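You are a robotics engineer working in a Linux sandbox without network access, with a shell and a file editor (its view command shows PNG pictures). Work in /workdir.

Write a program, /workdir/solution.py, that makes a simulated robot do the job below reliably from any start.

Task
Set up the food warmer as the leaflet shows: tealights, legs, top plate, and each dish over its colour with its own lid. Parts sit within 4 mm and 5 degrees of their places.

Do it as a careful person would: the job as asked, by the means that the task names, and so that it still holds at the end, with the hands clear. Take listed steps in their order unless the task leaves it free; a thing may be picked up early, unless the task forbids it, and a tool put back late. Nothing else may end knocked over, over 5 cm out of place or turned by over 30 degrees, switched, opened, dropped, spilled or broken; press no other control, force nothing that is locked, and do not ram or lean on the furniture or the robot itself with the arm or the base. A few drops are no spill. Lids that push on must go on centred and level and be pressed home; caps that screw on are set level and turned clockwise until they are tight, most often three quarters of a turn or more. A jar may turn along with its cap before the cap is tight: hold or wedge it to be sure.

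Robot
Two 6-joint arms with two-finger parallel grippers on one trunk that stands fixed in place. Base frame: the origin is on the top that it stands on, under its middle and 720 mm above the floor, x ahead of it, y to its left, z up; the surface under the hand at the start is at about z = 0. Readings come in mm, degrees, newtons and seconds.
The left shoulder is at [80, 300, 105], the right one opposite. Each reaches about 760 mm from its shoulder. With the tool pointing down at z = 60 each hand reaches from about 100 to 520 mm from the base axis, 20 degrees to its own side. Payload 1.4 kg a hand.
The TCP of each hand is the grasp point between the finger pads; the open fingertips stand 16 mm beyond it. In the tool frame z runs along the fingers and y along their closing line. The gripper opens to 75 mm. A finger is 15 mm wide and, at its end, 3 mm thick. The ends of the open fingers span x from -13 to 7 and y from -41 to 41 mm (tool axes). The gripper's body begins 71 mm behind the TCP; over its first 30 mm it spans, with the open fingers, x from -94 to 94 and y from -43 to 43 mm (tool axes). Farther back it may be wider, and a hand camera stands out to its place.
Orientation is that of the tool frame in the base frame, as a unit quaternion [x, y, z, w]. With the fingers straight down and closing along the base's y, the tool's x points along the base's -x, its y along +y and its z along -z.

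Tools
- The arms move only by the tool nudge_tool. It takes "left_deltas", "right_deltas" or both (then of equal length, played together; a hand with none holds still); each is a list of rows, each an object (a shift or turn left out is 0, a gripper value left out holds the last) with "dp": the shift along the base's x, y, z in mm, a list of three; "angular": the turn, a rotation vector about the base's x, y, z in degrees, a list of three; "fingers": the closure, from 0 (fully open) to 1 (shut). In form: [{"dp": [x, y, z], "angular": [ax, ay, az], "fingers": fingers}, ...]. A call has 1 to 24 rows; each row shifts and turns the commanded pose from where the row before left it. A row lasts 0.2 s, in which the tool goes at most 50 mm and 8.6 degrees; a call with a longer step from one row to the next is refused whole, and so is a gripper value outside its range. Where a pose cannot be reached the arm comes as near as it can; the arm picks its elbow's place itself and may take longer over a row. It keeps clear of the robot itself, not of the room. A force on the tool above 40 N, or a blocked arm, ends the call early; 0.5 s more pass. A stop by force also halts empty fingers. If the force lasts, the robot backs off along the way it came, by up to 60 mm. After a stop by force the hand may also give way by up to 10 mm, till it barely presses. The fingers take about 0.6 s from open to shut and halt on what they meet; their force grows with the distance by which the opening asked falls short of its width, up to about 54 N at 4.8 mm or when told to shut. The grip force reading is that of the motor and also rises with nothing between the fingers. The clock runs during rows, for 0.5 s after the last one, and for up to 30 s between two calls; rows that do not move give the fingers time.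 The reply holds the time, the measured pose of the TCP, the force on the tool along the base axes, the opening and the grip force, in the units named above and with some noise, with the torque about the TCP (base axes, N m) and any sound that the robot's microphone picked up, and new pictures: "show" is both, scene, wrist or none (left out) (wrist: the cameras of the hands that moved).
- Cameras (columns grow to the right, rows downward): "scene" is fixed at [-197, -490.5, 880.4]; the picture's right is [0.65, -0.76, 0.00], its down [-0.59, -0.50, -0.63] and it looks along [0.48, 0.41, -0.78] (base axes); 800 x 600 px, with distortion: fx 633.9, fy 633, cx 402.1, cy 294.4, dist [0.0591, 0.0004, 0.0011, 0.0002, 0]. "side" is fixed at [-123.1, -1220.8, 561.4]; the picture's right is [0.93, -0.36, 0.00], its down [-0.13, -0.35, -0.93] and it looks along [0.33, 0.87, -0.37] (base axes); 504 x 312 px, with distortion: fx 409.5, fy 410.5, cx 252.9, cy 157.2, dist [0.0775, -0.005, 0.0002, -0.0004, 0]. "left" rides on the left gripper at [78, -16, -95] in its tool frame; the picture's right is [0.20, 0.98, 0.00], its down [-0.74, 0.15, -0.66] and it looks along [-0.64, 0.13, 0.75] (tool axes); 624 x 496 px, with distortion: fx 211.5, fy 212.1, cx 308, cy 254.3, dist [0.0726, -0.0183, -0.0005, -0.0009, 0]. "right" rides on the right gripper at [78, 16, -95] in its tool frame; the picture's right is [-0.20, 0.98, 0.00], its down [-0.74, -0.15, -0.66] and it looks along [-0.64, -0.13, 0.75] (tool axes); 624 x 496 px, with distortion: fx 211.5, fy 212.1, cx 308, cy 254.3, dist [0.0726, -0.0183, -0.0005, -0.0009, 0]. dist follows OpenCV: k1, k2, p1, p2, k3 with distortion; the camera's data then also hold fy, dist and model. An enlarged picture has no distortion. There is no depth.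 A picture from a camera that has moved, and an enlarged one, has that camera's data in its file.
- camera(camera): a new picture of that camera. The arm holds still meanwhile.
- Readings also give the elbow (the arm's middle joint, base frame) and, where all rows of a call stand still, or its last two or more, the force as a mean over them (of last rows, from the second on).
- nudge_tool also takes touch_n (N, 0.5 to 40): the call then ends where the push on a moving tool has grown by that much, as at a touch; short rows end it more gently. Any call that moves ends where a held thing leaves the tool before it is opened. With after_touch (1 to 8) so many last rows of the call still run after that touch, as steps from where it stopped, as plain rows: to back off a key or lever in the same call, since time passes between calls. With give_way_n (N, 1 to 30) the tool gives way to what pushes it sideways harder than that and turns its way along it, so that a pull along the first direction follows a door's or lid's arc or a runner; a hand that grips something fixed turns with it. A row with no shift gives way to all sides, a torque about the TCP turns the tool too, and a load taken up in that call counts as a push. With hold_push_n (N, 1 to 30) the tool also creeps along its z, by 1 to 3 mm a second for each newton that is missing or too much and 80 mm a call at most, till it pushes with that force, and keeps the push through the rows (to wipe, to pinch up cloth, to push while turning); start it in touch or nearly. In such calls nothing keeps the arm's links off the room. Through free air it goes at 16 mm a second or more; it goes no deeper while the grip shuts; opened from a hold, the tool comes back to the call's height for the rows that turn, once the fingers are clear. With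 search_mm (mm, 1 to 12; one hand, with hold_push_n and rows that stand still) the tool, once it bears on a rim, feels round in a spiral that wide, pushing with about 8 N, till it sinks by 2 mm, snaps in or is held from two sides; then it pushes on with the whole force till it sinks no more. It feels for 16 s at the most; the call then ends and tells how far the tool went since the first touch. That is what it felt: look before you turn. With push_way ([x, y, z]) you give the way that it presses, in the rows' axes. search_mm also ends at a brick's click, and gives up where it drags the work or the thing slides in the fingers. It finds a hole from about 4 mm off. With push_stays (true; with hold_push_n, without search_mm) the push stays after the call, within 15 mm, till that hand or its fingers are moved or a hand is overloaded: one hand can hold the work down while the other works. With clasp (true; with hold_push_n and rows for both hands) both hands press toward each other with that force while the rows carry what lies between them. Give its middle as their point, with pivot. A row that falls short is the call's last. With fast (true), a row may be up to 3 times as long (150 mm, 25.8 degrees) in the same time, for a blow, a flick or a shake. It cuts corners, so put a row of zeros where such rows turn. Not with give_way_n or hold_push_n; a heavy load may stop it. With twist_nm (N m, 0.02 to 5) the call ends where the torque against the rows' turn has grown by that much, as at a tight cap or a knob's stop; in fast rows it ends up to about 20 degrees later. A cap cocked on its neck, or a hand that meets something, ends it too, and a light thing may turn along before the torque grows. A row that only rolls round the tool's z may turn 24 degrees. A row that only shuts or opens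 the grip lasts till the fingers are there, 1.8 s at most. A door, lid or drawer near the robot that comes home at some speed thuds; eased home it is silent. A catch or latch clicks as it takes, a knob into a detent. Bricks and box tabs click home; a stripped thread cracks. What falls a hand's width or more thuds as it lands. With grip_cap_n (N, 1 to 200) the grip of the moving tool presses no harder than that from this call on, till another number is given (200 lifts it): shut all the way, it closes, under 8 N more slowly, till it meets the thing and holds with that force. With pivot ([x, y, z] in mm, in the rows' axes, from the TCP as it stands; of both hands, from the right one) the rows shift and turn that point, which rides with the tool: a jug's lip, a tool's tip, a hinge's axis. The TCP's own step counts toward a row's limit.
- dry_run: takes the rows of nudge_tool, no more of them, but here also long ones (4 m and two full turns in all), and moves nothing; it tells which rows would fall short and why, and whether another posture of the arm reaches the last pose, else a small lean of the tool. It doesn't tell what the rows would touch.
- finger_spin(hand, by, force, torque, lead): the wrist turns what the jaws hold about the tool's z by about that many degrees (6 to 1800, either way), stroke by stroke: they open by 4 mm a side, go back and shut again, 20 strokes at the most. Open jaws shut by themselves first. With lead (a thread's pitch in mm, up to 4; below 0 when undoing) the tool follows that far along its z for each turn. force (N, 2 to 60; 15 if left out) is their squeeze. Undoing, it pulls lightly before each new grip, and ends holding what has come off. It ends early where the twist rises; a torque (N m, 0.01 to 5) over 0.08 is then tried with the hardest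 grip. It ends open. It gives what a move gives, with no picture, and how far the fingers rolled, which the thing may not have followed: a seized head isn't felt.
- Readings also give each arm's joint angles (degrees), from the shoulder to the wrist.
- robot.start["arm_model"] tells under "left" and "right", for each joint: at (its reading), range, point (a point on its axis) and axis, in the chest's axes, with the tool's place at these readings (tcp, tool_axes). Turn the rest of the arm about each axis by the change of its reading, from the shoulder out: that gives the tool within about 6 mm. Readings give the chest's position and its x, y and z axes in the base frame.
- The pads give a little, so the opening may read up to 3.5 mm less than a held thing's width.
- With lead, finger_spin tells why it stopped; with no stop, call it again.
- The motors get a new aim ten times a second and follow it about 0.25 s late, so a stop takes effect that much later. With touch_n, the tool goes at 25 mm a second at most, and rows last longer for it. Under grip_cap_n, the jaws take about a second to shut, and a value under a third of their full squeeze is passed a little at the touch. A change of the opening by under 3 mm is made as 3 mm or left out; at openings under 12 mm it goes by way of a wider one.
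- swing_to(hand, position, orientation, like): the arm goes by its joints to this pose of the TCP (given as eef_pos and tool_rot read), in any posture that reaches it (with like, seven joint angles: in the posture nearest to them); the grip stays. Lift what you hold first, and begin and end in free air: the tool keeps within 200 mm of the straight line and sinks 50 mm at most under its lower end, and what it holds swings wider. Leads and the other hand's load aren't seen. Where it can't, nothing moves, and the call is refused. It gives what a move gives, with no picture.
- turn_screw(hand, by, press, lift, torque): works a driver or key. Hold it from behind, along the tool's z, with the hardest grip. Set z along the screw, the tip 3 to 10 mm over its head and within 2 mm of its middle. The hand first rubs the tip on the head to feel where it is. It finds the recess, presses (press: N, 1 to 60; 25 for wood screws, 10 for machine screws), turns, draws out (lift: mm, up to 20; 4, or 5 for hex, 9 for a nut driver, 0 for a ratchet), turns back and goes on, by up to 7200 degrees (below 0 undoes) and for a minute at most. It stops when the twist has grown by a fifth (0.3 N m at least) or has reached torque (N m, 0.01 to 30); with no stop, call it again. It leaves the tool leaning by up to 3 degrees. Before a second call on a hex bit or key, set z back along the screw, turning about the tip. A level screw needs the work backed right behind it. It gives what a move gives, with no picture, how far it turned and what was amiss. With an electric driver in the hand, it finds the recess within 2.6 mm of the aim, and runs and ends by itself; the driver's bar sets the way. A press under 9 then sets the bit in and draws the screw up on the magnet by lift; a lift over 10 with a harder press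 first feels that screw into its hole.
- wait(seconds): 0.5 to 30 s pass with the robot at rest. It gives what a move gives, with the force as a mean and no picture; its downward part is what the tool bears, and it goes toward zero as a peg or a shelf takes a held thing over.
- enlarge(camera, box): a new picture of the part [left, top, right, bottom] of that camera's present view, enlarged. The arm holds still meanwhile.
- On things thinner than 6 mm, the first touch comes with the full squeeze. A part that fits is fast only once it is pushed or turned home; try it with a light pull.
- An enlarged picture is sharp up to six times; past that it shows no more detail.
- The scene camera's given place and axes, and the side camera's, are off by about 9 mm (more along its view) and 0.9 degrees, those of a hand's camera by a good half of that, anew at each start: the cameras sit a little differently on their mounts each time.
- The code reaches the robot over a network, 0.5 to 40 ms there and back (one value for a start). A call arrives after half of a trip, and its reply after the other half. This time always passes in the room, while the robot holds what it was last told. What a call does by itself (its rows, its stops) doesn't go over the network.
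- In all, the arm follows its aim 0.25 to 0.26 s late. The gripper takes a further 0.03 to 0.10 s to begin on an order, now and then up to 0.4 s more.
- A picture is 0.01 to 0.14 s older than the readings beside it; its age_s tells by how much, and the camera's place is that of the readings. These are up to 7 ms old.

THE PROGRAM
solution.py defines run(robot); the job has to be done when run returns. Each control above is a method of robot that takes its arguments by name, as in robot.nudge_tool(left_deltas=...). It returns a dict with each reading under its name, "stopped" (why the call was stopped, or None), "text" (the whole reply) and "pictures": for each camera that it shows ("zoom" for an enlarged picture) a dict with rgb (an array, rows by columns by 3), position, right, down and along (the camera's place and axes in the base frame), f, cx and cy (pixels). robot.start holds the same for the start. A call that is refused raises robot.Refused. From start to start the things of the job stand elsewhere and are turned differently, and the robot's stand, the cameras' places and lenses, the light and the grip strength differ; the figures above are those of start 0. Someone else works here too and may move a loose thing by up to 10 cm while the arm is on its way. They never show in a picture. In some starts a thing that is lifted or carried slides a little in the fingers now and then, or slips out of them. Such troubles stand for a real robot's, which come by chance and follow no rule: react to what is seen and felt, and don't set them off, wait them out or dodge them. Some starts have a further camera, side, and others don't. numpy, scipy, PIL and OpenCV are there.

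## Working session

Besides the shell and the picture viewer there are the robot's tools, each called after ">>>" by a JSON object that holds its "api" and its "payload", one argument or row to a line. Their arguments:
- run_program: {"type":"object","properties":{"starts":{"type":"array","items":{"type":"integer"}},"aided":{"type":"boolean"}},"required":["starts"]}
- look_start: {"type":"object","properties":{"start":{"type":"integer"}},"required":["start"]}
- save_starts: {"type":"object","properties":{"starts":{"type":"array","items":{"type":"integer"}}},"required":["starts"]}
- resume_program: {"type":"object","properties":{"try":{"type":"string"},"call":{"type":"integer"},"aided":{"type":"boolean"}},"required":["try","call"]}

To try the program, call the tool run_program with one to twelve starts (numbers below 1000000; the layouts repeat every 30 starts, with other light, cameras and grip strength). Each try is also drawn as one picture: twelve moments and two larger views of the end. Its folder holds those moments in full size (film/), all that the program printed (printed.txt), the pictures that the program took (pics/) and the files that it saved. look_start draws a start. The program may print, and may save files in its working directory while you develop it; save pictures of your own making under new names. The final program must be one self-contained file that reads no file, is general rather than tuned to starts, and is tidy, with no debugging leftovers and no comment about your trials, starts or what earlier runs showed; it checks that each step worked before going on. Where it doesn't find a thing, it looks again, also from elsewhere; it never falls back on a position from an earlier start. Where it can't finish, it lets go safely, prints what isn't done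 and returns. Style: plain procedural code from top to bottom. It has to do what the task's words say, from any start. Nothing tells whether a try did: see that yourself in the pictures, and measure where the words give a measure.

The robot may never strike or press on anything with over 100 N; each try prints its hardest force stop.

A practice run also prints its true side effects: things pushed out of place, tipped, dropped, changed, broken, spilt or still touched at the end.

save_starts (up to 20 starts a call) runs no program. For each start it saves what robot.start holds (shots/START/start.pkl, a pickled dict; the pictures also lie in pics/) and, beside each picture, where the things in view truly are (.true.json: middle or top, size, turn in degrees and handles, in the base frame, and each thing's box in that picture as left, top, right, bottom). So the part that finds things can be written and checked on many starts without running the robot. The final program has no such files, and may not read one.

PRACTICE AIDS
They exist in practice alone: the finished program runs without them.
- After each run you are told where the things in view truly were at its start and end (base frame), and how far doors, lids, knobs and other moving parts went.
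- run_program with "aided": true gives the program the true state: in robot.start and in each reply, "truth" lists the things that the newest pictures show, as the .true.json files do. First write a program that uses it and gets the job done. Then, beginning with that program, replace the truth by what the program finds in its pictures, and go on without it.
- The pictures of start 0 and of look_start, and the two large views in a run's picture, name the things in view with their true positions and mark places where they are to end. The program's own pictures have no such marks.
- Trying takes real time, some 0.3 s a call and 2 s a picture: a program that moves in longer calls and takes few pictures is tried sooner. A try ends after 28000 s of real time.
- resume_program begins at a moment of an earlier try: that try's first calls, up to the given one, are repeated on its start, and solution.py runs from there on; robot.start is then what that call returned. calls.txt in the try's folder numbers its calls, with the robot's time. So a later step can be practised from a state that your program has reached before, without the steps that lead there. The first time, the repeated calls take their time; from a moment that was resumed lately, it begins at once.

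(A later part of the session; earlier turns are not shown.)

```bash
cd /workdir && ls && cat build.sh && wc -l src/* && cat src/1_models.py
```

```text
ba.pkl
build.sh
collect_body.py
core.py
dv.py
geo.py
kin.py
mounts.pkl
pics
runs
shots
solution.py
src
start0
t1.py
t2.py
t3.py
t4.py
t5.py
t6.py
t7.py
tmp
vis.py
#!/bin/bash
cd /workdir; cat src/[0-9]_*.py > solution.py; cp solution.py core.py
if [ "$1" = dev ]; then cat src/dev.py >> solution.py; fi
  236 src/1_models.py
  302 src/2_vision.py
  128 src/3_arms.py
  666 total
"""Sets up the food warmer: tealights, legs, top plate, dishes, lids.

The outlines of the known parts are fitted to the hand cameras' pictures. That tells where the parts are and
where the hands truly are, and the difference from the motors' readings is learnt on the way. Lengths are in mm,
angles in degrees, and a pose is a 4 x 4 matrix in the base frame.
"""
import cv2
import numpy as np
from numpy.linalg import inv, norm
from scipy.linalg import block_diag
from scipy.spatial import Delaunay
from scipy.spatial.transform import Rotation

SIDES = ("left", "right")
COLOURS = ("red", "yellow", "green")


# ---------------------------------------------------------------------------------------------------- poses

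def pose(position=(0, 0, 0), rotation=np.eye(3)):
    T = np.zeros(np.broadcast_shapes(np.shape(position)[:-1], np.shape(rotation)[:-2]) + (4, 4))
    T[..., :3, :3], T[..., :3, 3], T[..., 3, 3] = rotation, position, 1
    return T


def turn(degrees):
    degrees = np.asarray(degrees, float)
    return Rotation.from_rotvec(degrees.reshape(-1, 3), degrees=True).as_matrix().reshape(degrees.shape + (3,))


def upright(x, y, z, yaw=0.0):
    return pose((x, y, z), turn((0, 0, yaw)))


def yaw_of(T):
    return np.degrees(np.arctan2(T[1, 0], T[0, 0]))


def tilt_of(T):
    return np.degrees(np.arccos(np.clip(T[2, 2], -1, 1)))


def apply(T, points):
    return np.asarray(points, float) @ T[:3, :3].T + T[:3, 3]


def shifted(T, step):
    """T moved by step[:3] and turned about its own origin by step[3:], both in base axes."""
    step = np.asarray(step, float)
    return pose(T[..., :3, 3] + step[..., :3], turn(step[..., 3:]) @ T[..., :3, :3])


def raised(T, height):
    return pose((0, 0, height)) @ T


def gap(goal, T):
    """The step that takes T to goal."""
    rotation = Rotation.from_matrix(goal[:3, :3] @ T[:3, :3].T)
    return np.r_[goal[:3, 3] - T[:3, 3], rotation.as_rotvec(degrees=True)]


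# ---------------------------------------------------------------------------------------------------- meshes

# For each paint its usual colour, and how far its brightness and its two colour balances stray from that.
PAINTS = {
    "table": ((160, 146, 136), (0.25, 0.08, 0.10)), "wood": ((155, 119, 77), (0.22, 0.07, 0.11)),
    "black": ((47, 41, 37), (0.28, 0.12, 0.16)), "steel": ((127, 111, 92), (0.20, 0.07, 0.09)),
    "walnut": ((78, 46, 25), (0.22, 0.14, 0.22)), "brass": ((125, 84, 22), (0.25, 0.14, 0.35)),
    "wax": ((190, 170, 143), (0.17, 0.07, 0.11)), "glaze": ((132, 119, 102), (0.30, 0.10, 0.16)),
    "red": ((145, 47, 36), (0.28, 0.42, 0.20)), "yellow": ((180, 130, 30), (0.25, 0.12, 0.45)),
    "green": ((56, 95, 45), (0.28, 0.28, 0.25)), "finger": ((52, 47, 44), (0.28, 0.12, 0.16)),
    "foil": ((110, 88, 62), (1, 1, 1)), "unknown": ((128, 128, 128), (1, 1, 1)),
}
PAINT_ID = {name: i for i, name in enumerate(PAINTS)}
UNSURE = [PAINT_ID["foil"], PAINT_ID["unknown"]]


def circle(radius, z, centre=(0, 0), n=36):
    angles = np.arange(n) * 2 * np.pi / n
    radius *= 1 + (np.pi / n) ** 2 / 3
    return np.c_[centre[0] + radius * np.cos(angles), centre[1] + radius * np.sin(angles), np.full(n, z)]


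def rectangle(x0, x1, y0, y1, z):
    return np.array([(x0, y0, z), (x1, y0, z), (x1, y1, z), (x0, y1, z)], float)


def loft(rings, paints):
    """A skin over anticlockwise rings of points, listed from the bottom up, as points, faces and their paints."""
    n = len(rings[0])
    faces, face_paints = [], []
    for level in range(len(rings) - 1):
        for i in range(n):
            a, b = level * n + i, level * n + (i + 1) % n
            faces += [(a, b, b + n), (a, b + n, a + n)]
            face_paints += [PAINT_ID[paints if isinstance(paints, str) else paints[level]]] * 2
    return np.vstack(rings), np.array(faces), np.array(face_paints)


def lathe(profile, paints, centre=(0, 0), n=36):
    return loft([circle(radius, z, centre, n) for radius, z in profile], paints)


def solid(rings, paint):
    bottom, top = (np.tile(rings[i].mean(axis=0), (len(rings[i]), 1)) for i in (0, -1))
    return loft([bottom] + rings + [top], paint)


def box(x0, x1, y0, y1, z0, z1, paint):
    return solid([rectangle(x0, x1, y0, y1, z) for z in (z0, z1)], paint)


def sheet(border, holes, paint):
    """A flat piece with round holes."""
    points = np.vstack([border] + holes)
    faces = Delaunay(points[:, :2]).simplices
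    ring_of = np.concatenate([np.full(len(ring), i) for i, ring in enumerate([border] + holes)])[faces]
    faces = faces[(ring_of.min(axis=1) == 0) | (ring_of.min(axis=1) != ring_of.max(axis=1))]
    return points, faces, np.full(len(faces), PAINT_ID[paint])


def mesh(*pieces):
    """Joins pieces into one shape that knows its edges and the faces beside each."""
    offsets = np.cumsum([0] + [len(piece[0]) for piece in pieces])
    points, merged = np.unique(np.vstack([piece[0] for piece in pieces]).round(4) + 0.0, axis=0, return_inverse=True)
    faces = merged.ravel()[np.vstack([piece[1] + offset for piece, offset in zip(pieces, offsets)])]
    normals = np.cross(points[faces[:, 1]] - points[faces[:, 0]], points[faces[:, 2]] - points[faces[:, 0]])
    real = norm(normals, axis=1) > 1e-6
    beside = {}
    for i, face in enumerate(faces[real]):
        for k in range(3):
            beside.setdefault(tuple(sorted((face[k], face[k - 1]))), []).append(i)
    middle = (points.min(axis=0) + points.max(axis=0)) / 2
    return {"points": points, "faces": faces[real], "normals": normals[real],
            "paints": np.concatenate([piece[2] for piece in pieces])[real],
            "edges": np.array(list(beside)), "beside": np.array([(pair[0], pair[-1]) for pair in beside.values()]),
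            "middle": middle, "radius": norm(points - middle, axis=1).max()}


# ---------------------------------------------------------------------------------------------------- the kit
# A part's own frame has its origin under its middle. Board, base and plate are long along y, a leg along x.

BOARD_TOP = 8.0
BOARD_HALF = (165, 460)
BASE_TOP = 14.0
BAYS = (98, 0, -98)
SLOTS = (158, -158)
MARK_X = -50
LEG_HEIGHT = 75.0
PLATE_THICKNESS = 4.0
PLATE_RAILS = 12.0
HANDLES = (172, -172)
HANDLE_HEIGHT = 35.0
DISH_UNDER_RIM = 34.0
DISH_HEIGHT = 38.0
LID_SKIRT = 8.0
LEAFLET_LEAN = 24.0


def shape_of(kind, colour=None):
    """The mesh of a part. For the base, colour lists the marks of its bays."""
    if kind == "board":
        return mesh(box(-164.7, 164.7, -459.6, 459.6, -BOARD_TOP, 0, "wood"))
    if kind == "base":
        marks = [sheet(rectangle(MARK_X - 5, MARK_X + 5, y - 25, y + 25, BASE_TOP + 0.3), [], paint)
                 for y, paint in zip(BAYS, colour or ())]
        slots = [box(-50, 50, y - 11.5, y + 11.5, BASE_TOP, 26, "black") for y in SLOTS]
        return mesh(box(-59.5, 59.5, -179.6, 179.6, 0, BASE_TOP, "black"), *marks, *slots)
    if kind == "plate":
        top = PLATE_THICKNESS + 0.2
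        holes = [circle(39, top, (0, y)) for y in BAYS]
        holes += [circle(4.4, top, (x, y), 8) for x in (-36, 36) for y in SLOTS]
        handles = [box(x0, x1, y - 4.5, y + 4.5, z0, z1, "unknown") for y in HANDLES
                   for x0, x1, z0, z1 in ((-33, 33, 30, 40), (-33, -24, 4, 29), (24, 33, 4, 29))]
        return mesh(sheet(rectangle(-56, 56, -180, 180, top), holes, "steel"), *handles)
    if kind == "dish":
        profile = [(0, 0), (32.5, 0), (37.5, 34), (45.9, 34), (45.9, 38), (34.8, 38.3), (30, 3), (0, 3)]
        return mesh(lathe(profile, ["foil", "foil", colour, colour, colour, "glaze", "glaze"]))
    if kind == "lid":
        profile = [(0, 0), (32, 0), (33, 8), (41.8, 8), (41.8, 10.4), (24, 16), (5, 19), (5, 30), (10.5, 32.5),
                   (10.5, 39.5), (7, 42), (0, 42)]
        return mesh(lathe(profile, [colour] * 6 + ["foil"] + ["black"] * 4, n=32))
    if kind == "tealight":
        return mesh(lathe([(0, 0), (19, 0), (18.5, 16.5), (0, 16.5)], ["foil", "foil", "wax"], n=24))
    pins = [lathe([(3.3, LEG_HEIGHT), (3.3, 87.5), (1.5, 89.6), (0, 89.6)], "brass", (x, 0), 8) for x in (-36, 36)]
    return mesh(box(-45, 45, -7, 7, 0, LEG_HEIGHT + 0.2, "walnut"), *pins)


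# The room that a part takes, as upright blocks: x, y, half length, half width, rounding, bottom, top.
# The first block of the board, the base and the plate is a floor that the fingertips may come down to.
BLOCKS = {
    "board": [(0, 0, 2000, 2000, 0, -60, 0)],
    "base": [(0, 0, 60, 180, 0, 0, BASE_TOP)] + [(0, y, 50, 12, 0, 0, 26) for y in SLOTS],
    "plate": [(0, 0, 56, 180, 0, 0, PLATE_THICKNESS)] + [(0, y, 33, 5, 0, 0, 40) for y in HANDLES],
    "dish": [(0, 0, 0, 0, 46, 0, DISH_HEIGHT)],
    "lid": [(0, 0, 0, 0, 42, 0, 17), (0, 0, 0, 0, 11, 0, 42)],
    "tealight": [(0, 0, 0, 0, 19, 0, 20)],
    "leg": [(0, 0, 45, 7, 0, 0, LEG_HEIGHT)] + [(x, 0, 0, 0, 4, 0, 90) for x in (-36, 36)],
}
FLOORS = ("board", "base", "plate")
ROUND = ("dish", "lid", "tealight")

# Where a part's own paint should (weight > 0) and shouldn't show: weight, height, a rectangle (x, y, half length,
# half width) and the band of distances from that rectangle's border.
TEMPLATES = {
    "board": [(1, 0, (0, 0, *BOARD_HALF), (-30, 0)), (-1, 0, (0, 0, *BOARD_HALF), (5, 30))],
    "base": [(1, 14, (0, 0, 60, 180), (-60, -3)), (-1, 14, (0, 0, 60, 180), (6, 22))],
    "plate": [(1, 4, (0, 0, 56, 180), (-15, -2)), (-0.55, 4, (0, 0, 56, 180), (3, 15))]
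             + [(-0.15, 4, (0, y, 0, 0), (0, 35)) for y in BAYS],
    "dish": [(1, 38, (0, 0, 0, 0), (36, 45)), (-0.7, 38, (0, 0, 0, 0), (0, 31)), (-0.3, 38, (0, 0, 0, 0), (50, 58))],
    "lid": [(1, 12, (0, 0, 0, 0), (20, 40)), (-1, 12, (0, 0, 0, 0), (46, 54))],
    "tealight": [(1, 16, (0, 0, 0, 0), (0, 16)), (-1, 16, (0, 0, 0, 0), (22, 28))],
    "leg": [(1 / 3, z, (0, 0, 42, 4), (-5, 1)) for z in (20, 45, 72)] + [(-0.4, 95, (0, 0, 25, 4), (-5, 1))]
           + [(-0.3, 72, (x, 0, 0, 0), (0, 5)) for x in (-55, 55)],
}
OWN_PAINT = {"board": "wood", "base": "black", "plate": "steel", "tealight": "wax", "leg": "walnut"}

# A finger's cross sections in the tool frame: z, from x, to x, and from y, to y beyond its pad.
FINGER = [(-58, -45, 5.5, 3.6, 27.3), (-45, -42, 5.7, 2.8, 21.8), (-25, -40, 6, 1.6, 12.9),
          (-6, -24, 5, 0.1, 6.8), (10, -11.8, 6, 0, 3.7), (16, -5.2, 5.7, 0, 2.5)]
FINGERTIP = 16.0
FULL_OPENING = 75.0


def gripper_shape(opening):
    fingers = [solid([rectangle(x0, x1, *sorted((way * (opening / 2 + y0), way * (opening / 2 + y1))), z)
                      for z, x0, x1, y0, y1 in FINGER], "finger") for way in (1, -1)]
    return mesh(*fingers, box(-100, 12, -68, 68, -150, -54, "unknown"))


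def distance_to_rectangle(x, y, half_x, half_y):
    x, y = np.abs(x) - half_x, np.abs(y) - half_y
    return np.hypot(np.maximum(x, 0), np.maximum(y, 0)) + np.minimum(np.maximum(x, y), 0)
```

```bash
cd /workdir && cat src/2_vision.py
```

```text
# ---------------------------------------------------------------------------------------------------- pictures

def tones(rgb):
    """Brightness and two colour balances, on a scale on which exposure and colour cast only add a constant."""
    logs = np.log(np.asarray(rgb, np.float32) + 12)
    return logs @ np.array([[0.2, 1.2, 0.0], [0.2, -1.2, 1.2], [0.2, 0.0, -1.2]], np.float32)


TONES = tones([colour for colour, _ in PAINTS.values()])
SPREADS = np.array([spread for _, spread in PAINTS.values()])


def camera_of(picture):
    axes = np.array([picture["right"], picture["down"], picture["along"]]).T
    return pose(picture["position"], Rotation.from_matrix(axes).as_matrix())


def lens_of(picture):
    K = np.array([[picture["f"], 0, picture["cx"]], [0, picture.get("fy", picture["f"]), picture["cy"]], [0, 0, 1]])
    return K, np.array(picture.get("dist", np.zeros(5)), float)


def project(lens, points):
    """Pixels of points in the camera's frame; those far outside the view become -1000."""
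    K, (k1, k2, p1, p2, _) = lens
    z = np.maximum(points[..., 2], 1e-3)
    x, y = points[..., 0] / z, points[..., 1] / z
    rr = x * x + y * y
    radial = 1 + k1 * rr + k2 * rr * rr
    u = K[0, 0] * (x * radial + 2 * p1 * x * y + p2 * (rr + 2 * x * x)) + K[0, 2]
    v = K[1, 1] * (y * radial + p1 * (rr + 2 * y * y) + 2 * p2 * x * y) + K[1, 2]
    return np.where((rr < 3.2)[..., None], np.stack([u, v], axis=-1), -1000.0)


def rays_of(lens, pixels):
    flat = cv2.undistortPoints(np.asarray(pixels, float).reshape(-1, 1, 2), *lens).reshape(-1, 2)
    return np.c_[flat, np.ones(len(flat))]


def sample(image, pixels):
    pixels = pixels.astype(np.float32)
    return cv2.remap(image, pixels[..., 0], pixels[..., 1], cv2.INTER_LINEAR)


def likeness(view, paint):
    """How much each pixel looks like that paint, from 0 to 1."""
    off = (view["tones"] - view["cast"] - TONES[PAINT_ID[paint]]) / SPREADS[PAINT_ID[paint]]
    return (1 / (1 + (np.sum(off * off, axis=-1) / 3) ** 3)).astype(np.float32)


def colour_cast(views):
    """What a camera adds to all tones, judged by the board's wood, the commonest colour of its sort."""
    off = np.vstack([view["tones"][:240:4, ::4].reshape(-1, 3) for view in views]) - TONES[PAINT_ID["wood"]]
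    middle = np.zeros(3)
    for width in (2.0, 1.5, 1.0, 1.0, 1.0):
        middle = np.median(off[norm((off - middle) / (0.3, 0.1, 0.14), axis=1) < width], axis=0)
    return middle


def trace(scene, rays):
    """For each ray the depth, the index in the scene and the paint of the first face that it meets."""
    depth = np.full(len(rays), 1e5)
    owner = np.full(len(rays), -1)
    paint = np.full(len(rays), PAINT_ID["table"])
    unit = rays / norm(rays, axis=1, keepdims=True)
    for index, (shape, T) in enumerate(scene):
        near = np.flatnonzero(norm(np.cross(unit, apply(T, shape["middle"])), axis=1) < shape["radius"])
        corners = apply(T, shape["points"])[shape["faces"]]
        front = np.flatnonzero(np.linalg.det(corners) < -1e-3)
        if len(near) and len(front):
            weights = rays[near].astype(np.float32) @ inv(corners[front]).astype(np.float32).transpose(2, 1, 0)
            closeness = np.where(weights.min(axis=0) >= -1e-9, weights.sum(axis=0), 0)
            reach = 1 / np.maximum(closeness.max(axis=1), 1e-6)
            first = reach < depth[near]
            depth[near[first]], owner[near[first]] = reach[first], index
            paint[near[first]] = shape["paints"][front[closeness.argmax(axis=1)[first]]]
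    return depth, owner, paint


def outline(shape, T, focal, spacing=6):
    """Points along the silhouette and the paint borders of a shape at T, their directions and their weights."""
    facing = np.sum(shape["normals"] * (inv(T)[:3, 3] - shape["points"][shape["faces"][:, 0]]), axis=1) > 0
    sure = facing & ~np.isin(shape["paints"], UNSURE)
    a, b = shape["beside"].T
    border = (a == b) | (facing[a] != facing[b]) | (shape["paints"][a] != shape["paints"][b])
    ends = shape["points"][shape["edges"][border & (sure[a] | sure[b])]]
    start, along = ends[:, 0], ends[:, 1] - ends[:, 0]
    length = norm(along, axis=1)
    shares = length * focal / np.maximum(norm(apply(T, start + along / 2), axis=1), 60) / spacing
    counts = np.minimum(np.ceil(shares), 120).astype(int)
    edge = np.repeat(np.arange(len(ends)), counts)
    fraction = (np.arange(len(edge)) - np.repeat(np.cumsum(counts) - counts, counts) + 0.5) / counts[edge]
    return (start[edge] + along[edge] * fraction[:, None], along[edge] / length[edge, None],
            np.minimum(shares / counts, 1)[edge])


def expected_edges(view, scene, count):
    """The edges of the scene's first so many shapes that should show, with the paints on their two sides."""
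    height, width = view["rgb"].shape[:2]
    table = []
    for index, (shape, T) in enumerate(scene[:count]):
        local, direction, weight = outline(shape, T, view["lens"][0][0, 0])
        table.append(np.c_[np.full(len(local), index), weight, apply(T, local), apply(T, local + 0.2 * direction)])
    table = np.vstack(table)
    pixels = project(view["lens"], table[:, 2:5])
    tangents = project(view["lens"], table[:, 5:8]) - pixels
    inside = np.all((pixels > 6) & (pixels < (width - 7, height - 7)), axis=1) & (norm(tangents, axis=1) > 1e-6)
    if not inside.any():
        return None
    table, pixels, tangents = table[inside], pixels[inside], tangents[inside]
    index, depth = table[:, 0].astype(int), table[:, 4]
    normals = tangents[:, ::-1] * (1, -1) / norm(tangents, axis=1, keepdims=True)
    probes = pixels + np.array([-3.0, -0.6, 0.6, 3.0])[:, None, None] * normals
    reach, owner, paint = (a.reshape(4, -1) for a in trace(scene, rays_of(view["lens"], probes)))
    own = (owner[1:3] == index) & (np.abs(reach[1:3] - depth) < 4 + 0.03 * depth)
    clean = own.any(axis=0) & (reach[1:3].min(axis=0) > 0.97 * depth - 4)
    clean &= (paint[0] == paint[1]) & (paint[2] == paint[3]) & ~(paint == PAINT_ID["unknown"]).any(axis=0)
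    clean &= norm(TONES[paint[1]] - TONES[paint[2]], axis=1) > 0.15
    flip = ~own[0] | np.isin(paint[1], UNSURE)
    edges = {"index": index, "weight": table[:, 1], "points": table[:, 2:5], "pixels": pixels,
             "normals": np.where(flip[:, None], -normals, normals),
             "inner": np.where(flip, paint[2], paint[1]), "outer": np.where(flip, paint[1], paint[2])}
    return {key: value[clean] for key, value in edges.items()} if clean.any() else None


def match_edges(view, edges, reach):
    """How far along its normal (pixels, up to its reach) the picture shows each expected edge, and how clearly."""
    widest = np.ceil(reach.max()) + 3
    steps = np.arange(-widest, widest + 0.1, 0.5)
    normals = edges["normals"][:, None]
    line = edges["pixels"][:, None] + steps[:, None] * normals
    colours = sum(sample(view["rgb"], line + side * normals[..., ::-1] * (1, -1)) for side in (-1.2, 0, 1.2)) / 3
    tone = tones(colours) - view["cast"]
    change = tone[:, 8:] - tone[:, :-8]
    expected = TONES[edges["outer"]] - TONES[edges["inner"]]
    size = norm(expected, axis=1, keepdims=True)
    along = np.einsum("nsc,nc->ns", change, expected / size)
    across = norm(change - along[..., None] * (expected / size)[:, None], axis=2)
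    any_backdrop = (edges["inner"] == PAINT_ID["finger"])[:, None]
    contrast = np.where(any_backdrop, norm(change, axis=2) / 0.5, (along - 0.4 * across) / size)
    off_tone = norm((tone[:, :-8] - TONES[edges["inner"]][:, None]) / SPREADS[edges["inner"]][:, None], axis=2)
    score = contrast / (1 + (off_tone / 3) ** 4)
    peak = (score[:, 1:-1] >= score[:, :-2]) & (score[:, 1:-1] >= score[:, 2:])
    peak &= np.abs(steps[5:-5]) <= reach[:, None] + 0.5
    nearness = np.exp(-0.5 * (steps[5:-5] / (reach[:, None] + 1)) ** 2)
    best = np.argmax(np.where(peak, np.minimum(score[:, 1:-1], 0.8) * nearness, -1), axis=1)
    rows = np.arange(len(best))
    window = colours[rows[:, None], best[:, None] + np.arange(11)]
    jump = window[:, -2:].mean(axis=1) - window[:, :2].mean(axis=1)
    slope = np.einsum("nsc,nc->ns", np.diff(window, axis=1), jump)
    slope = np.maximum(slope - 0.25 * slope.max(axis=1, keepdims=True), 0) + 1e-9
    offset = steps[best + 5] + slope @ (np.arange(10) - 4.5) * 0.5 / slope.sum(axis=1)
    return offset, np.clip((score[rows, best + 1] - 0.15) / 0.3, 0, 1) * peak[rows, best]


def edge_rates(view, edges, camera, pivots):
    """Pixels that each edge moves along its normal for each mm and degree of a step about its pivot."""
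    moves = [project(view["lens"], edges["points"] + 0.01 * axis) - edges["pixels"] for axis in np.eye(3)]
    rates = np.sum(np.array(moves) * edges["normals"], axis=2).T / 0.01 @ camera[:3, :3].T
    return np.c_[rates, np.radians(np.cross(apply(camera, edges["points"]) - pivots, rates))]


def fit(views, doubt, things, reaches):
    """Fits the hands' poses in the views and the things' poses to the pictures.

    doubt is the covariance of the views' poses, and a thing's slack tells how far it may be off. Returns the
    poses of the views and then the things, their covariance, and for each thing how much of its outline should
    show and which share of that does.
    """
    first = [view["tool"] for view in views] + [thing["T"] for thing in things]
    poses = list(first)
    prior = block_diag(doubt, *[np.diag(np.square(thing["slack"])) for thing in things])
    prior_weight = information = inv(prior)
    shown, support = np.zeros(len(things)), np.zeros(len(things))
    for widest in reaches:
        found = []
        for v, view in enumerate(views):
            camera = poses[v] @ view["mount"]
            scene = [(thing["shape"], inv(camera) @ T) for thing, T in zip(things, poses[len(views):])]
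            edges = expected_edges(view, scene + view["in_front"], len(things))
            if edges is not None:
                rates = np.zeros((len(edges["index"]), len(poses), 6))
                column = len(views) + edges["index"]
                rates[:, v] = -edge_rates(view, edges, camera, poses[v][:3, 3])
                rates[np.arange(len(column)), column] = edge_rates(view, edges, camera, np.array(poses)[column, :3, 3])
                rates = rates.reshape(len(column), -1)
                reach = np.minimum(widest, 2 + 2.5 * np.sqrt(np.sum(rates @ prior * rates, axis=1)))
                found.append((rates, *match_edges(view, edges, reach), reach, edges["weight"], edges["index"]))
        if not found:
            break
        rates, offset, clarity, reach, weight, index = (np.concatenate(column) for column in zip(*found))
        pull = prior_weight @ np.concatenate([gap(a, b) for a, b in zip(first, poses)])
        step = np.zeros(len(prior))
        for shrink in 0.9 * 0.75 ** np.arange(6):
            scale = np.maximum(reach * shrink, 0.9)
            trust = weight * clarity / (1 + ((offset - rates @ step) / scale) ** 2) ** 2 / np.minimum(scale, 2) ** 2
            information = prior_weight + rates.T @ (rates * trust[:, None])
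            step = np.linalg.solve(information, pull + rates.T @ (trust * offset))
        poses = [shifted(T, part) for T, part in zip(poses, step.reshape(-1, 6))]
        matched = (clarity > 0.3) & (np.abs(offset - rates @ step) < 1.3)
        shown = np.bincount(index, weight, len(things))
        support = np.bincount(index, weight * matched, len(things)) / np.maximum(shown, 1e-6)
    return poses, inv(information), shown, support


# ---------------------------------------------------------------------------------------------------- finding things

CELL = 3.0
GROUND = np.stack(np.meshgrid(np.arange(0, 720, CELL), np.arange(-690, 690, CELL), indexing="ij"), axis=-1)

# How far a pose may be off: x, y, z in mm, then the turns about x, y, z in degrees.
FIXED = (0.01,) * 6
SETTLED = (0.3, 0.3, 0.05, 0.02, 0.02, 0.1)
ROUGH = (8, 8, 0.05, 0.02, 0.02, 5)
LOOSE = (3, 3, 2.5, 3, 3, 3)
TUMBLED = (8, 8, 8, 10, 10, 10)


def slack_for(kind, slack):
    """A round thing's turn doesn't show, and a long thing is seldom far off in angle."""
    scale = (1, 1, 1, 1, 1, 0.001) if kind in ROUND else (1, 1, 1, 0.4, 1, 0.4) if kind in FLOORS else 1
    return np.maximum(np.multiply(slack, scale), 0.01)


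def new_thing(kind, colour=None):
    return {"kind": kind, "colour": colour, "name": f"{colour} {kind}" if colour else kind,
            "shape": shape_of(kind, colour), "T": None, "slack": None}


def ground_map(views, likenesses, z):
    """The likeness that the views give to each cell of the level plane at z, and whether any of them sees it."""
    total, weights = np.zeros(GROUND.shape[:2], np.float32), np.zeros(GROUND.shape[:2], np.float32)
    for view, like in zip(views, likenesses):
        points = apply(inv(view["tool"] @ view["mount"]), np.dstack([GROUND, np.full(GROUND.shape[:2], z)]))
        pixels = project(view["lens"], points)
        weight = sample(view["free"], pixels) * 1e5 / np.sum(points * points, axis=-1)
        total += weight * sample(like, pixels)
        weights += weight
    return total / np.maximum(weights, 1e-3), weights > 0.05


def guesses(views, thing, floor):
    """Poses at which the pictures' colours speak for such a thing standing on a floor that high, best first."""
    kind, template = thing["kind"], TEMPLATES[thing["kind"]]
    likenesses = [likeness(view, OWN_PAINT.get(kind, thing["colour"])) for view in views]
    maps = {z: ground_map(views, likenesses, floor + z) for z in {entry[1] for entry in template}}
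    yaws = [0] if kind in ROUND else range(-30, 31, 2) if kind == "board" else range(-90, 90, 5)
    half = int(thing["shape"]["radius"] / CELL) + 12
    x, y = np.mgrid[-half:half + 1, -half:half + 1] * CELL
    scores = np.zeros((len(yaws),) + GROUND.shape[:2], np.float32)
    for score, yaw in zip(scores, np.radians(yaws)):
        u, v = x * np.cos(yaw) + y * np.sin(yaw), y * np.cos(yaw) - x * np.sin(yaw)
        for weight, z, (mid_x, mid_y, half_x, half_y), (near, far) in template:
            distance = distance_to_rectangle(u - mid_x, v - mid_y, half_x, half_y)
            band = ((distance >= near) & (distance <= far)).astype(np.float32)
            like, seen = maps[z]
            like = np.where(seen, like, np.float32(0.15))
            score += weight / band.sum() * cv2.filter2D(like, -1, band, borderType=cv2.BORDER_CONSTANT)
    best = scores.max(axis=0)
    peaks = np.argwhere((best == cv2.dilate(best, np.ones((9, 9)))) & (best > 0.2))
    peaks = sorted(map(tuple, peaks), key=lambda peak: -best[peak])
    return [upright(*GROUND[peak], floor, yaws[scores[(slice(None),) + peak].argmax()]) for peak in peaks]


def find(views, thing, known, floor, slack=ROUGH):
    """Looks for the thing in the views, among the known things. Sets its pose and tells whether it was there."""
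    tries = []
    for T in guesses(views, thing, floor):
        taken = any(other["kind"] == thing["kind"] and other["kind"] != "dish" and
                    norm(other["T"][:2, 3] - T[:2, 3]) < 28 for other in known)
        on_board = all(distance_to_rectangle(*apply(inv(other["T"]), T[:3, 3])[:2], *BOARD_HALF) < 100
                       for other in known if other["kind"] == "board")
        if on_board and not taken and len(tries) < 3:
            trial = dict(thing, T=T, slack=slack_for(thing["kind"], slack))
            steady = [dict(view, in_front=view["in_front"] + [
                (other["shape"], inv(view["tool"] @ view["mount"]) @ other["T"]) for other in known]) for view in views]
            poses, _, shown, support = fit(steady, np.eye(6 * len(views)) * 0.02, [trial], (12, 8, 5, 3, 2))
            tries.append((support[0] if shown[0] > 5 else 0, poses[-1]))
            if tries[-1][0] > 0.7:
                break
    support, T = max(tries, key=lambda entry: entry[0], default=(0, None))
    if support > 0.45:
        thing["T"], thing["slack"] = T, slack_for(thing["kind"], slack)
    return support > 0.45


def read_marks(views, base):
    """Turns the base's frame so that its marks lie at -x, and notes their colours bay by bay."""
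    maps = {colour: ground_map(views, [likeness(view, colour) for view in views], base["T"][2, 3] + BASE_TOP)[0]
            for colour in COLOURS}
    for T in (base["T"], base["T"] @ upright(0, 0, 0, 180)):
        marks = []
        for y in BAYS:
            points = apply(T, [(MARK_X + dx, y + dy, 0) for dx in (-2, 0, 2) for dy in range(-18, 19, 4)])
            cells = (points[None, :, :2] - GROUND[0, 0])[..., ::-1] / CELL
            marks += [colour for colour in COLOURS if sample(maps[colour], cells).mean() > 0.3]
        if sorted(marks) == sorted(COLOURS):
            base.update(T=T, colour=marks, shape=shape_of("base", marks))
            return True
    return False
```

```bash
cd /workdir && cat src/3_arms.py && cat t7.py && cat dv.py && cat kin.py
```

```text
# ---------------------------------------------------------------------------------------------------- arms

def read_tool(reply, side):
    return pose(reply[side + "_eef_pos"], Rotation.from_quat(reply[side + "_tool_rot"]).as_matrix())


def new_arm(start, side):
    """An arm's measures from the robot's own model, and what will be learnt about its errors."""
    model = start["arm_model"][side]
    points = np.array(model["point"])[[0, 1, 3, 4, 5, 6]] + start["chest position"]
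    axes = np.array(model["axis"])[[0, 1, 3, 4, 5, 6]]
    tool = pose(np.add(model["tcp"], start["chest position"]), np.array(model["tool_axes"]).T)
    wrist = points[5] + axes[5] * np.dot(points[4] - points[5], axes[5])
    forearm = points[3] - points[2]
    read = read_tool(start, side)
    mount = inv(read) @ camera_of(start["pictures"][side])
    return {"side": side, "foot": points[0, :2], "shoulder": (norm(points[1, :2] - points[0, :2]), points[1, 2]),
            "upper": norm(points[2] - points[1]), "fore": norm(forearm), "drop": norm(points[3] - wrist),
            "wrist": apply(inv(tool), wrist), "pitch_limit": model["range"][4][1], "roll_limit": model["range"][6][1],
            "pitch_zero": model["at"][4] - np.degrees(np.arcsin(forearm[2] / norm(forearm)) + np.arcsin(tool[2, 0])),
            "read_mount": mount, "mount": mount, "cast": np.zeros(3),
            "errors": np.zeros(15), "error_doubt": np.diag(np.square((2.5,) * 6 + (8,) * 3 + DRIFT)),
            "read": read, "last_look": read, "command": read, "trim": np.zeros(6),
            "opening": start[side + "_opening"], "held": None, "in_hand": None}


# What joint offsets and a steady shift leave unexplained of a hand's error, in mm and degrees.
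DRIFT = (0.9, 0.9, 1.1, 0.3, 0.3, 0.25)


def posture(arm, T):
    """For tool poses: how the tool moves with each of the arm's errors, and how many degrees are to spare."""
    tcp, z = T[..., :3, 3], T[..., :3, 2]
    wrist = tcp + T[..., :3, :3] @ arm["wrist"]
    out = wrist - (*arm["foot"], 0)
    out[..., 2] = 0
    out /= norm(out, axis=-1, keepdims=True)
    up = np.broadcast_to((0, 0, 1.0), out.shape)
    across = np.cross(up, out)
    nod = np.cross(z, across)
    nod /= norm(nod, axis=-1, keepdims=True)
    shoulder = (*arm["foot"], arm["shoulder"][1]) + arm["shoulder"][0] * out
    knuckle = wrist + arm["drop"] * np.cross(nod, across)
    span = norm(knuckle - shoulder, axis=-1)
    rise = np.arctan2((knuckle - shoulder)[..., 2], np.sum((knuckle - shoulder) * out, axis=-1))
    a, b = arm["upper"], arm["fore"]
    upper_rise = rise + np.arccos(np.clip((a * a + span * span - b * b) / (2 * a * span), -1, 1))
    fore_rise = rise - np.arccos(np.clip((b * b + span * span - a * a) / (2 * b * span), -1, 1))
    elbow = shoulder + a * (np.cos(upper_rise)[..., None] * out + np.sin(upper_rise)[..., None] * up)
    pitch = arm["pitch_zero"] + np.degrees(fore_rise - np.arcsin(nod[..., 2]))
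    roll = np.degrees(np.arccos(np.clip(-np.sum(T[..., :3, 0] * nod, axis=-1), -1, 1)))
    bend = np.degrees(upper_rise - fore_rise)
    spare = np.minimum.reduce([arm["pitch_limit"] - pitch, arm["roll_limit"] - roll, (bend - 14) / 2, (145 - bend) / 2])
    joints = [(up, shoulder - arm["shoulder"][0] * out), (across, shoulder), (across, elbow), (across, knuckle),
              (nod, wrist), (z, wrist)]
    rates = np.stack([np.concatenate([np.radians(np.cross(axis, tcp - point)), axis], axis=-1)
                      for axis, point in joints], axis=-1)
    steady = np.broadcast_to(np.c_[np.eye(6)[:, :3], np.eye(6)], rates.shape[:-1] + (9,))
    return np.concatenate([rates, steady], axis=-1), spare


def true_pose(arm, read):
    return shifted(read, posture(arm, read)[0] @ arm["errors"])


def reading_for(arm, T):
    """What the motors read when the tool truly is at T."""
    read = T
    for _ in range(3):
        read = shifted(T, -posture(arm, read)[0] @ arm["errors"])
    return read


def tool_of(arm):
    return true_pose(arm, arm["read"])


def spare_at(arm, T):
    return posture(arm, reading_for(arm, T))[1]


def view_of(arm, picture):
    """A hand camera's picture, with the pose of the hand as far as it is known and the gripper in front."""
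    read = camera_of(picture) @ inv(arm["read_mount"])
    rgb = picture["rgb"].astype(np.float32)
    gripper = gripper_shape(arm["opening"])
    free = np.ones(rgb.shape[:2], np.float32)
    for face in project(lens_of(picture), apply(inv(arm["mount"]), gripper["points"]))[gripper["faces"]]:
        if face.min() > -500:
            cv2.fillConvexPoly(free, face.round().astype(np.int32), 0)
    free[int(0.78 * len(free)):] = 0
    return {"arm": arm, "rgb": rgb, "tones": tones(cv2.blur(rgb, (2, 2), anchor=(0, 0))), "lens": lens_of(picture),
            "cast": arm["cast"], "read": read, "tool": true_pose(arm, read), "mount": arm["mount"],
            "in_front": [(gripper, inv(arm["mount"]))], "free": cv2.erode(free, np.ones((7, 7)))}


def calibrate_mount(arm, pictures):
    """Finds how the camera truly sits on the hand, from where it shows the open fingers."""
    views = [dict(view_of(arm, picture), tool=np.eye(4), in_front=[]) for picture in pictures]
    fingers = {"shape": gripper_shape(arm["opening"]), "T": np.eye(4), "slack": (4, 4, 4, 0.3, 0.3, 0.3)}
    poses, _, _, support = fit(views, np.eye(6 * len(views)) * 1e-6, [fingers], (26, 18, 10, 5, 3, 2))
    arm["mount"] = inv(poses[-1]) @ arm["mount"]
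    return support[0] > 0.5


def locate(arms, views, things, reaches):
    """Fits the views and the things, and learns from it how the arms' readings err. Returns what fit tells."""
    rates = np.zeros((len(views), 6, len(arms), 15))
    for i, view in enumerate(views):
        view["tool"] = true_pose(view["arm"], view["read"])
        rates[i, :, SIDES.index(view["arm"]["side"])] = posture(view["arm"], view["read"])[0]
    rates = rates.reshape(6 * len(views), -1)
    error_doubt = block_diag(*[arms[side]["error_doubt"] for side in SIDES])
    own = np.tile(DRIFT, len(views)) * (0.7 if len(views) > 2 else 0.15)
    doubt = rates @ error_doubt @ rates.T + np.diag(own ** 2)
    poses, after, shown, support = fit(views, doubt, things, reaches)
    gain = error_doubt @ rates.T @ inv(doubt)
    lesson = gain @ np.concatenate([gap(T, view["read"]) - gap(view["tool"], view["read"])
                                    for T, view in zip(poses, views)])
    error_doubt -= gain @ (doubt - after[:len(doubt), :len(doubt)]) @ gain.T
    for i, side in enumerate(SIDES):
        arms[side]["errors"] = arms[side]["errors"] + lesson[15 * i:15 * i + 15]
        arms[side]["error_doubt"] = error_doubt[15 * i:15 * i + 15, 15 * i:15 * i + 15]
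    for view, T in zip(views, poses):
        view["tool"] = T
    return poses[len(views):], shown, support


from dv import *
from core import *
import time,sys
np.set_printoptions(precision=1,suppress=True,linewidth=200)
for n in (2,3,9):
    start=pickle.load(open(f'shots/{n}/start.pkl','rb'));d=load(n)['data']
    arms={s:new_arm(start,s) for s in SIDES}
    pics={'left':[d[i]['pic'] for i in(0,11,15,31)],'right':[d[i]['pic'] for i in(32,56,16,48)]}
    t=time.time();views=[]
    for s,arm in arms.items():
        arm['cast']=colour_cast([view_of(arm,p) for p in pics[s]])
        ok=calibrate_mount(arm,pics[s][:3]);print(s,ok,arm['cast'].round(2)*10,gap(arm['mount'],arm['read_mount']),arm['pitch_zero'],posture(arm,arm['read'])[1],start[s+'_joint angles'][4])
        views+=[view_of(arm,p) for p in pics[s]]
    board=new_thing('board');board['T']=guesses(views,board,BOARD_TOP)[0];board['slack']=slack_for('board',ROUGH)
    print(board['T'][:3,3],yaw_of(board['T']),time.time()-t)
    saved={s:(a['errors'],a['error_doubt']) for s,a in arms.items()}
    P,shown,sup=locate(arms,views,[board],(24,18,12,8,5,3));board['T']=P[0]
    print(board['T'][:3,3],yaw_of(board['T']),shown,sup,time.time()-t)
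    known=[board]
    for kind,c in [('base',None),('plate',None)]+[('dish',c) for c in COLOURS]+[('lid',c) for c in COLOURS]+[('leg',None)]*2+[('tealight',None)]*3:
        th=new_thing(kind,c);ok=find(views,th,known,BOARD_TOP+(PLATE_RAILS if kind=='plate' else 0))
        if ok: known.append(th)
        if kind=='base' and ok: print(read_marks(views,th),th['colour'])
        print(th['name'],ok,(th['T'][:2,3],round(yaw_of(th['T']),1)) if ok else '',round(time.time()-t,1))
    for s,a in arms.items(): a['errors'],a['error_doubt']=saved[s]
    P,shown,sup=locate(arms,views,known,(24,16,10,6,3,2))
    print([(th['name'],T[:2,3].round(1).tolist(),round(float(yaw_of(T)),1),int(a),round(float(b),2)) for th,T,a,b in zip(known,P,shown,sup)],time.time()-t)
    print([a['errors'] for a in arms.values()])
import pickle,cv2,numpy as np
def load(n): return pickle.load(open(f'runs/005_start{n}/data.pkl','rb'))
def montage(ims,cols,path,size=None,labels=None):
    out=[]
    for i,im in enumerate(ims):
        im=np.ascontiguousarray(im[:,:,::-1])
        if size: im=cv2.resize(im,size,interpolation=cv2.INTER_AREA)
        if labels: cv2.putText(im,str(labels[i]),(5,20),0,0.7,(0,255,255),2)
        out.append(im)
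    while len(out)%cols: out.append(np.zeros_like(out[0]))
    cv2.imwrite(path,np.vstack([np.hstack(out[i:i+cols]) for i in range(0,len(out),cols)]))
def gam(im,g=0.65): return (255*(im/255.)**g).astype(np.uint8)
def bp(p,u,v,z):
    d=p['right']*(u-p['cx'])/p['f']+p['down']*(v-p['cy'])/p.get('fy',p['f'])+p['along']
    return p['position']+d*(z-p['position'][2])/d[2]
def pr(p,X):
    d=np.asarray(X,float)-p['position'];z=d@p['along']
    return np.stack([p['cx']+p['f']*(d@p['right'])/z,p['cy']+p['f']*(d@p['down'])/z],-1)
import numpy as np
from scipy.spatial.transform import Rotation as Rot
def pose(p,Rm):
    T=np.eye(4);T[:3,:3]=Rm;T[:3,3]=p;return T
def rotv(v): return Rot.from_rotvec(np.radians(v)).as_matrix()
DOWN=np.diag([-1.,1,-1])
def tool_R(yaw,tilt=0,az=None):
    """yaw of tool about z, tilt outward along azimuth az"""
    if az is None: az=yaw
    ax=np.array([np.sin(np.radians(az)),-np.cos(np.radians(az)),0])
    return rotv(ax*tilt)@rotv([0,0,yaw])@DOWN
def read(r,s): return pose(r[s+"_eef_pos"],Rot.from_quat(r[s+"_tool_rot"]).as_matrix())
def fk(m,q,chest=(0,0,105)):
    T=np.eye(4);axes=[]
    for i in range(7):
        a=np.array(m['axis'][i]);p=np.array(m['point'][i])+chest
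        axes.append((T[:3,:3]@p+T[:3,3],T[:3,:3]@a))
        Rm=rotv(a*(q[i]-m['at'][i]))
        T=T@pose(p-Rm@p,Rm)
    return T@pose(np.array(m['tcp'])+chest,np.array(m['tool_axes']).T),axes
def ik(m,Tg,q):
    q=np.array(q,float)
    for it in range(40):
        T,axes=fk(m,q)
        e=np.r_[Tg[:3,3]-T[:3,3],200*Rot.from_matrix(Tg[:3,:3]@T[:3,:3].T).as_rotvec()]
        if np.linalg.norm(e)<0.05: break
        J=np.array([np.r_[np.cross(a,T[:3,3]-p),200*a] for p,a in axes]).T
        dq=np.degrees(J.T@np.linalg.solve(J@J.T+25*np.eye(6),e))
        q+=dq*min(1,20/np.abs(dq).max())
    rg=np.array(m['range']);mg=np.minimum(q-rg[:,0],rg[:,1]-q);mg[2]=99
    return q,np.linalg.norm(e),mg.min()
```

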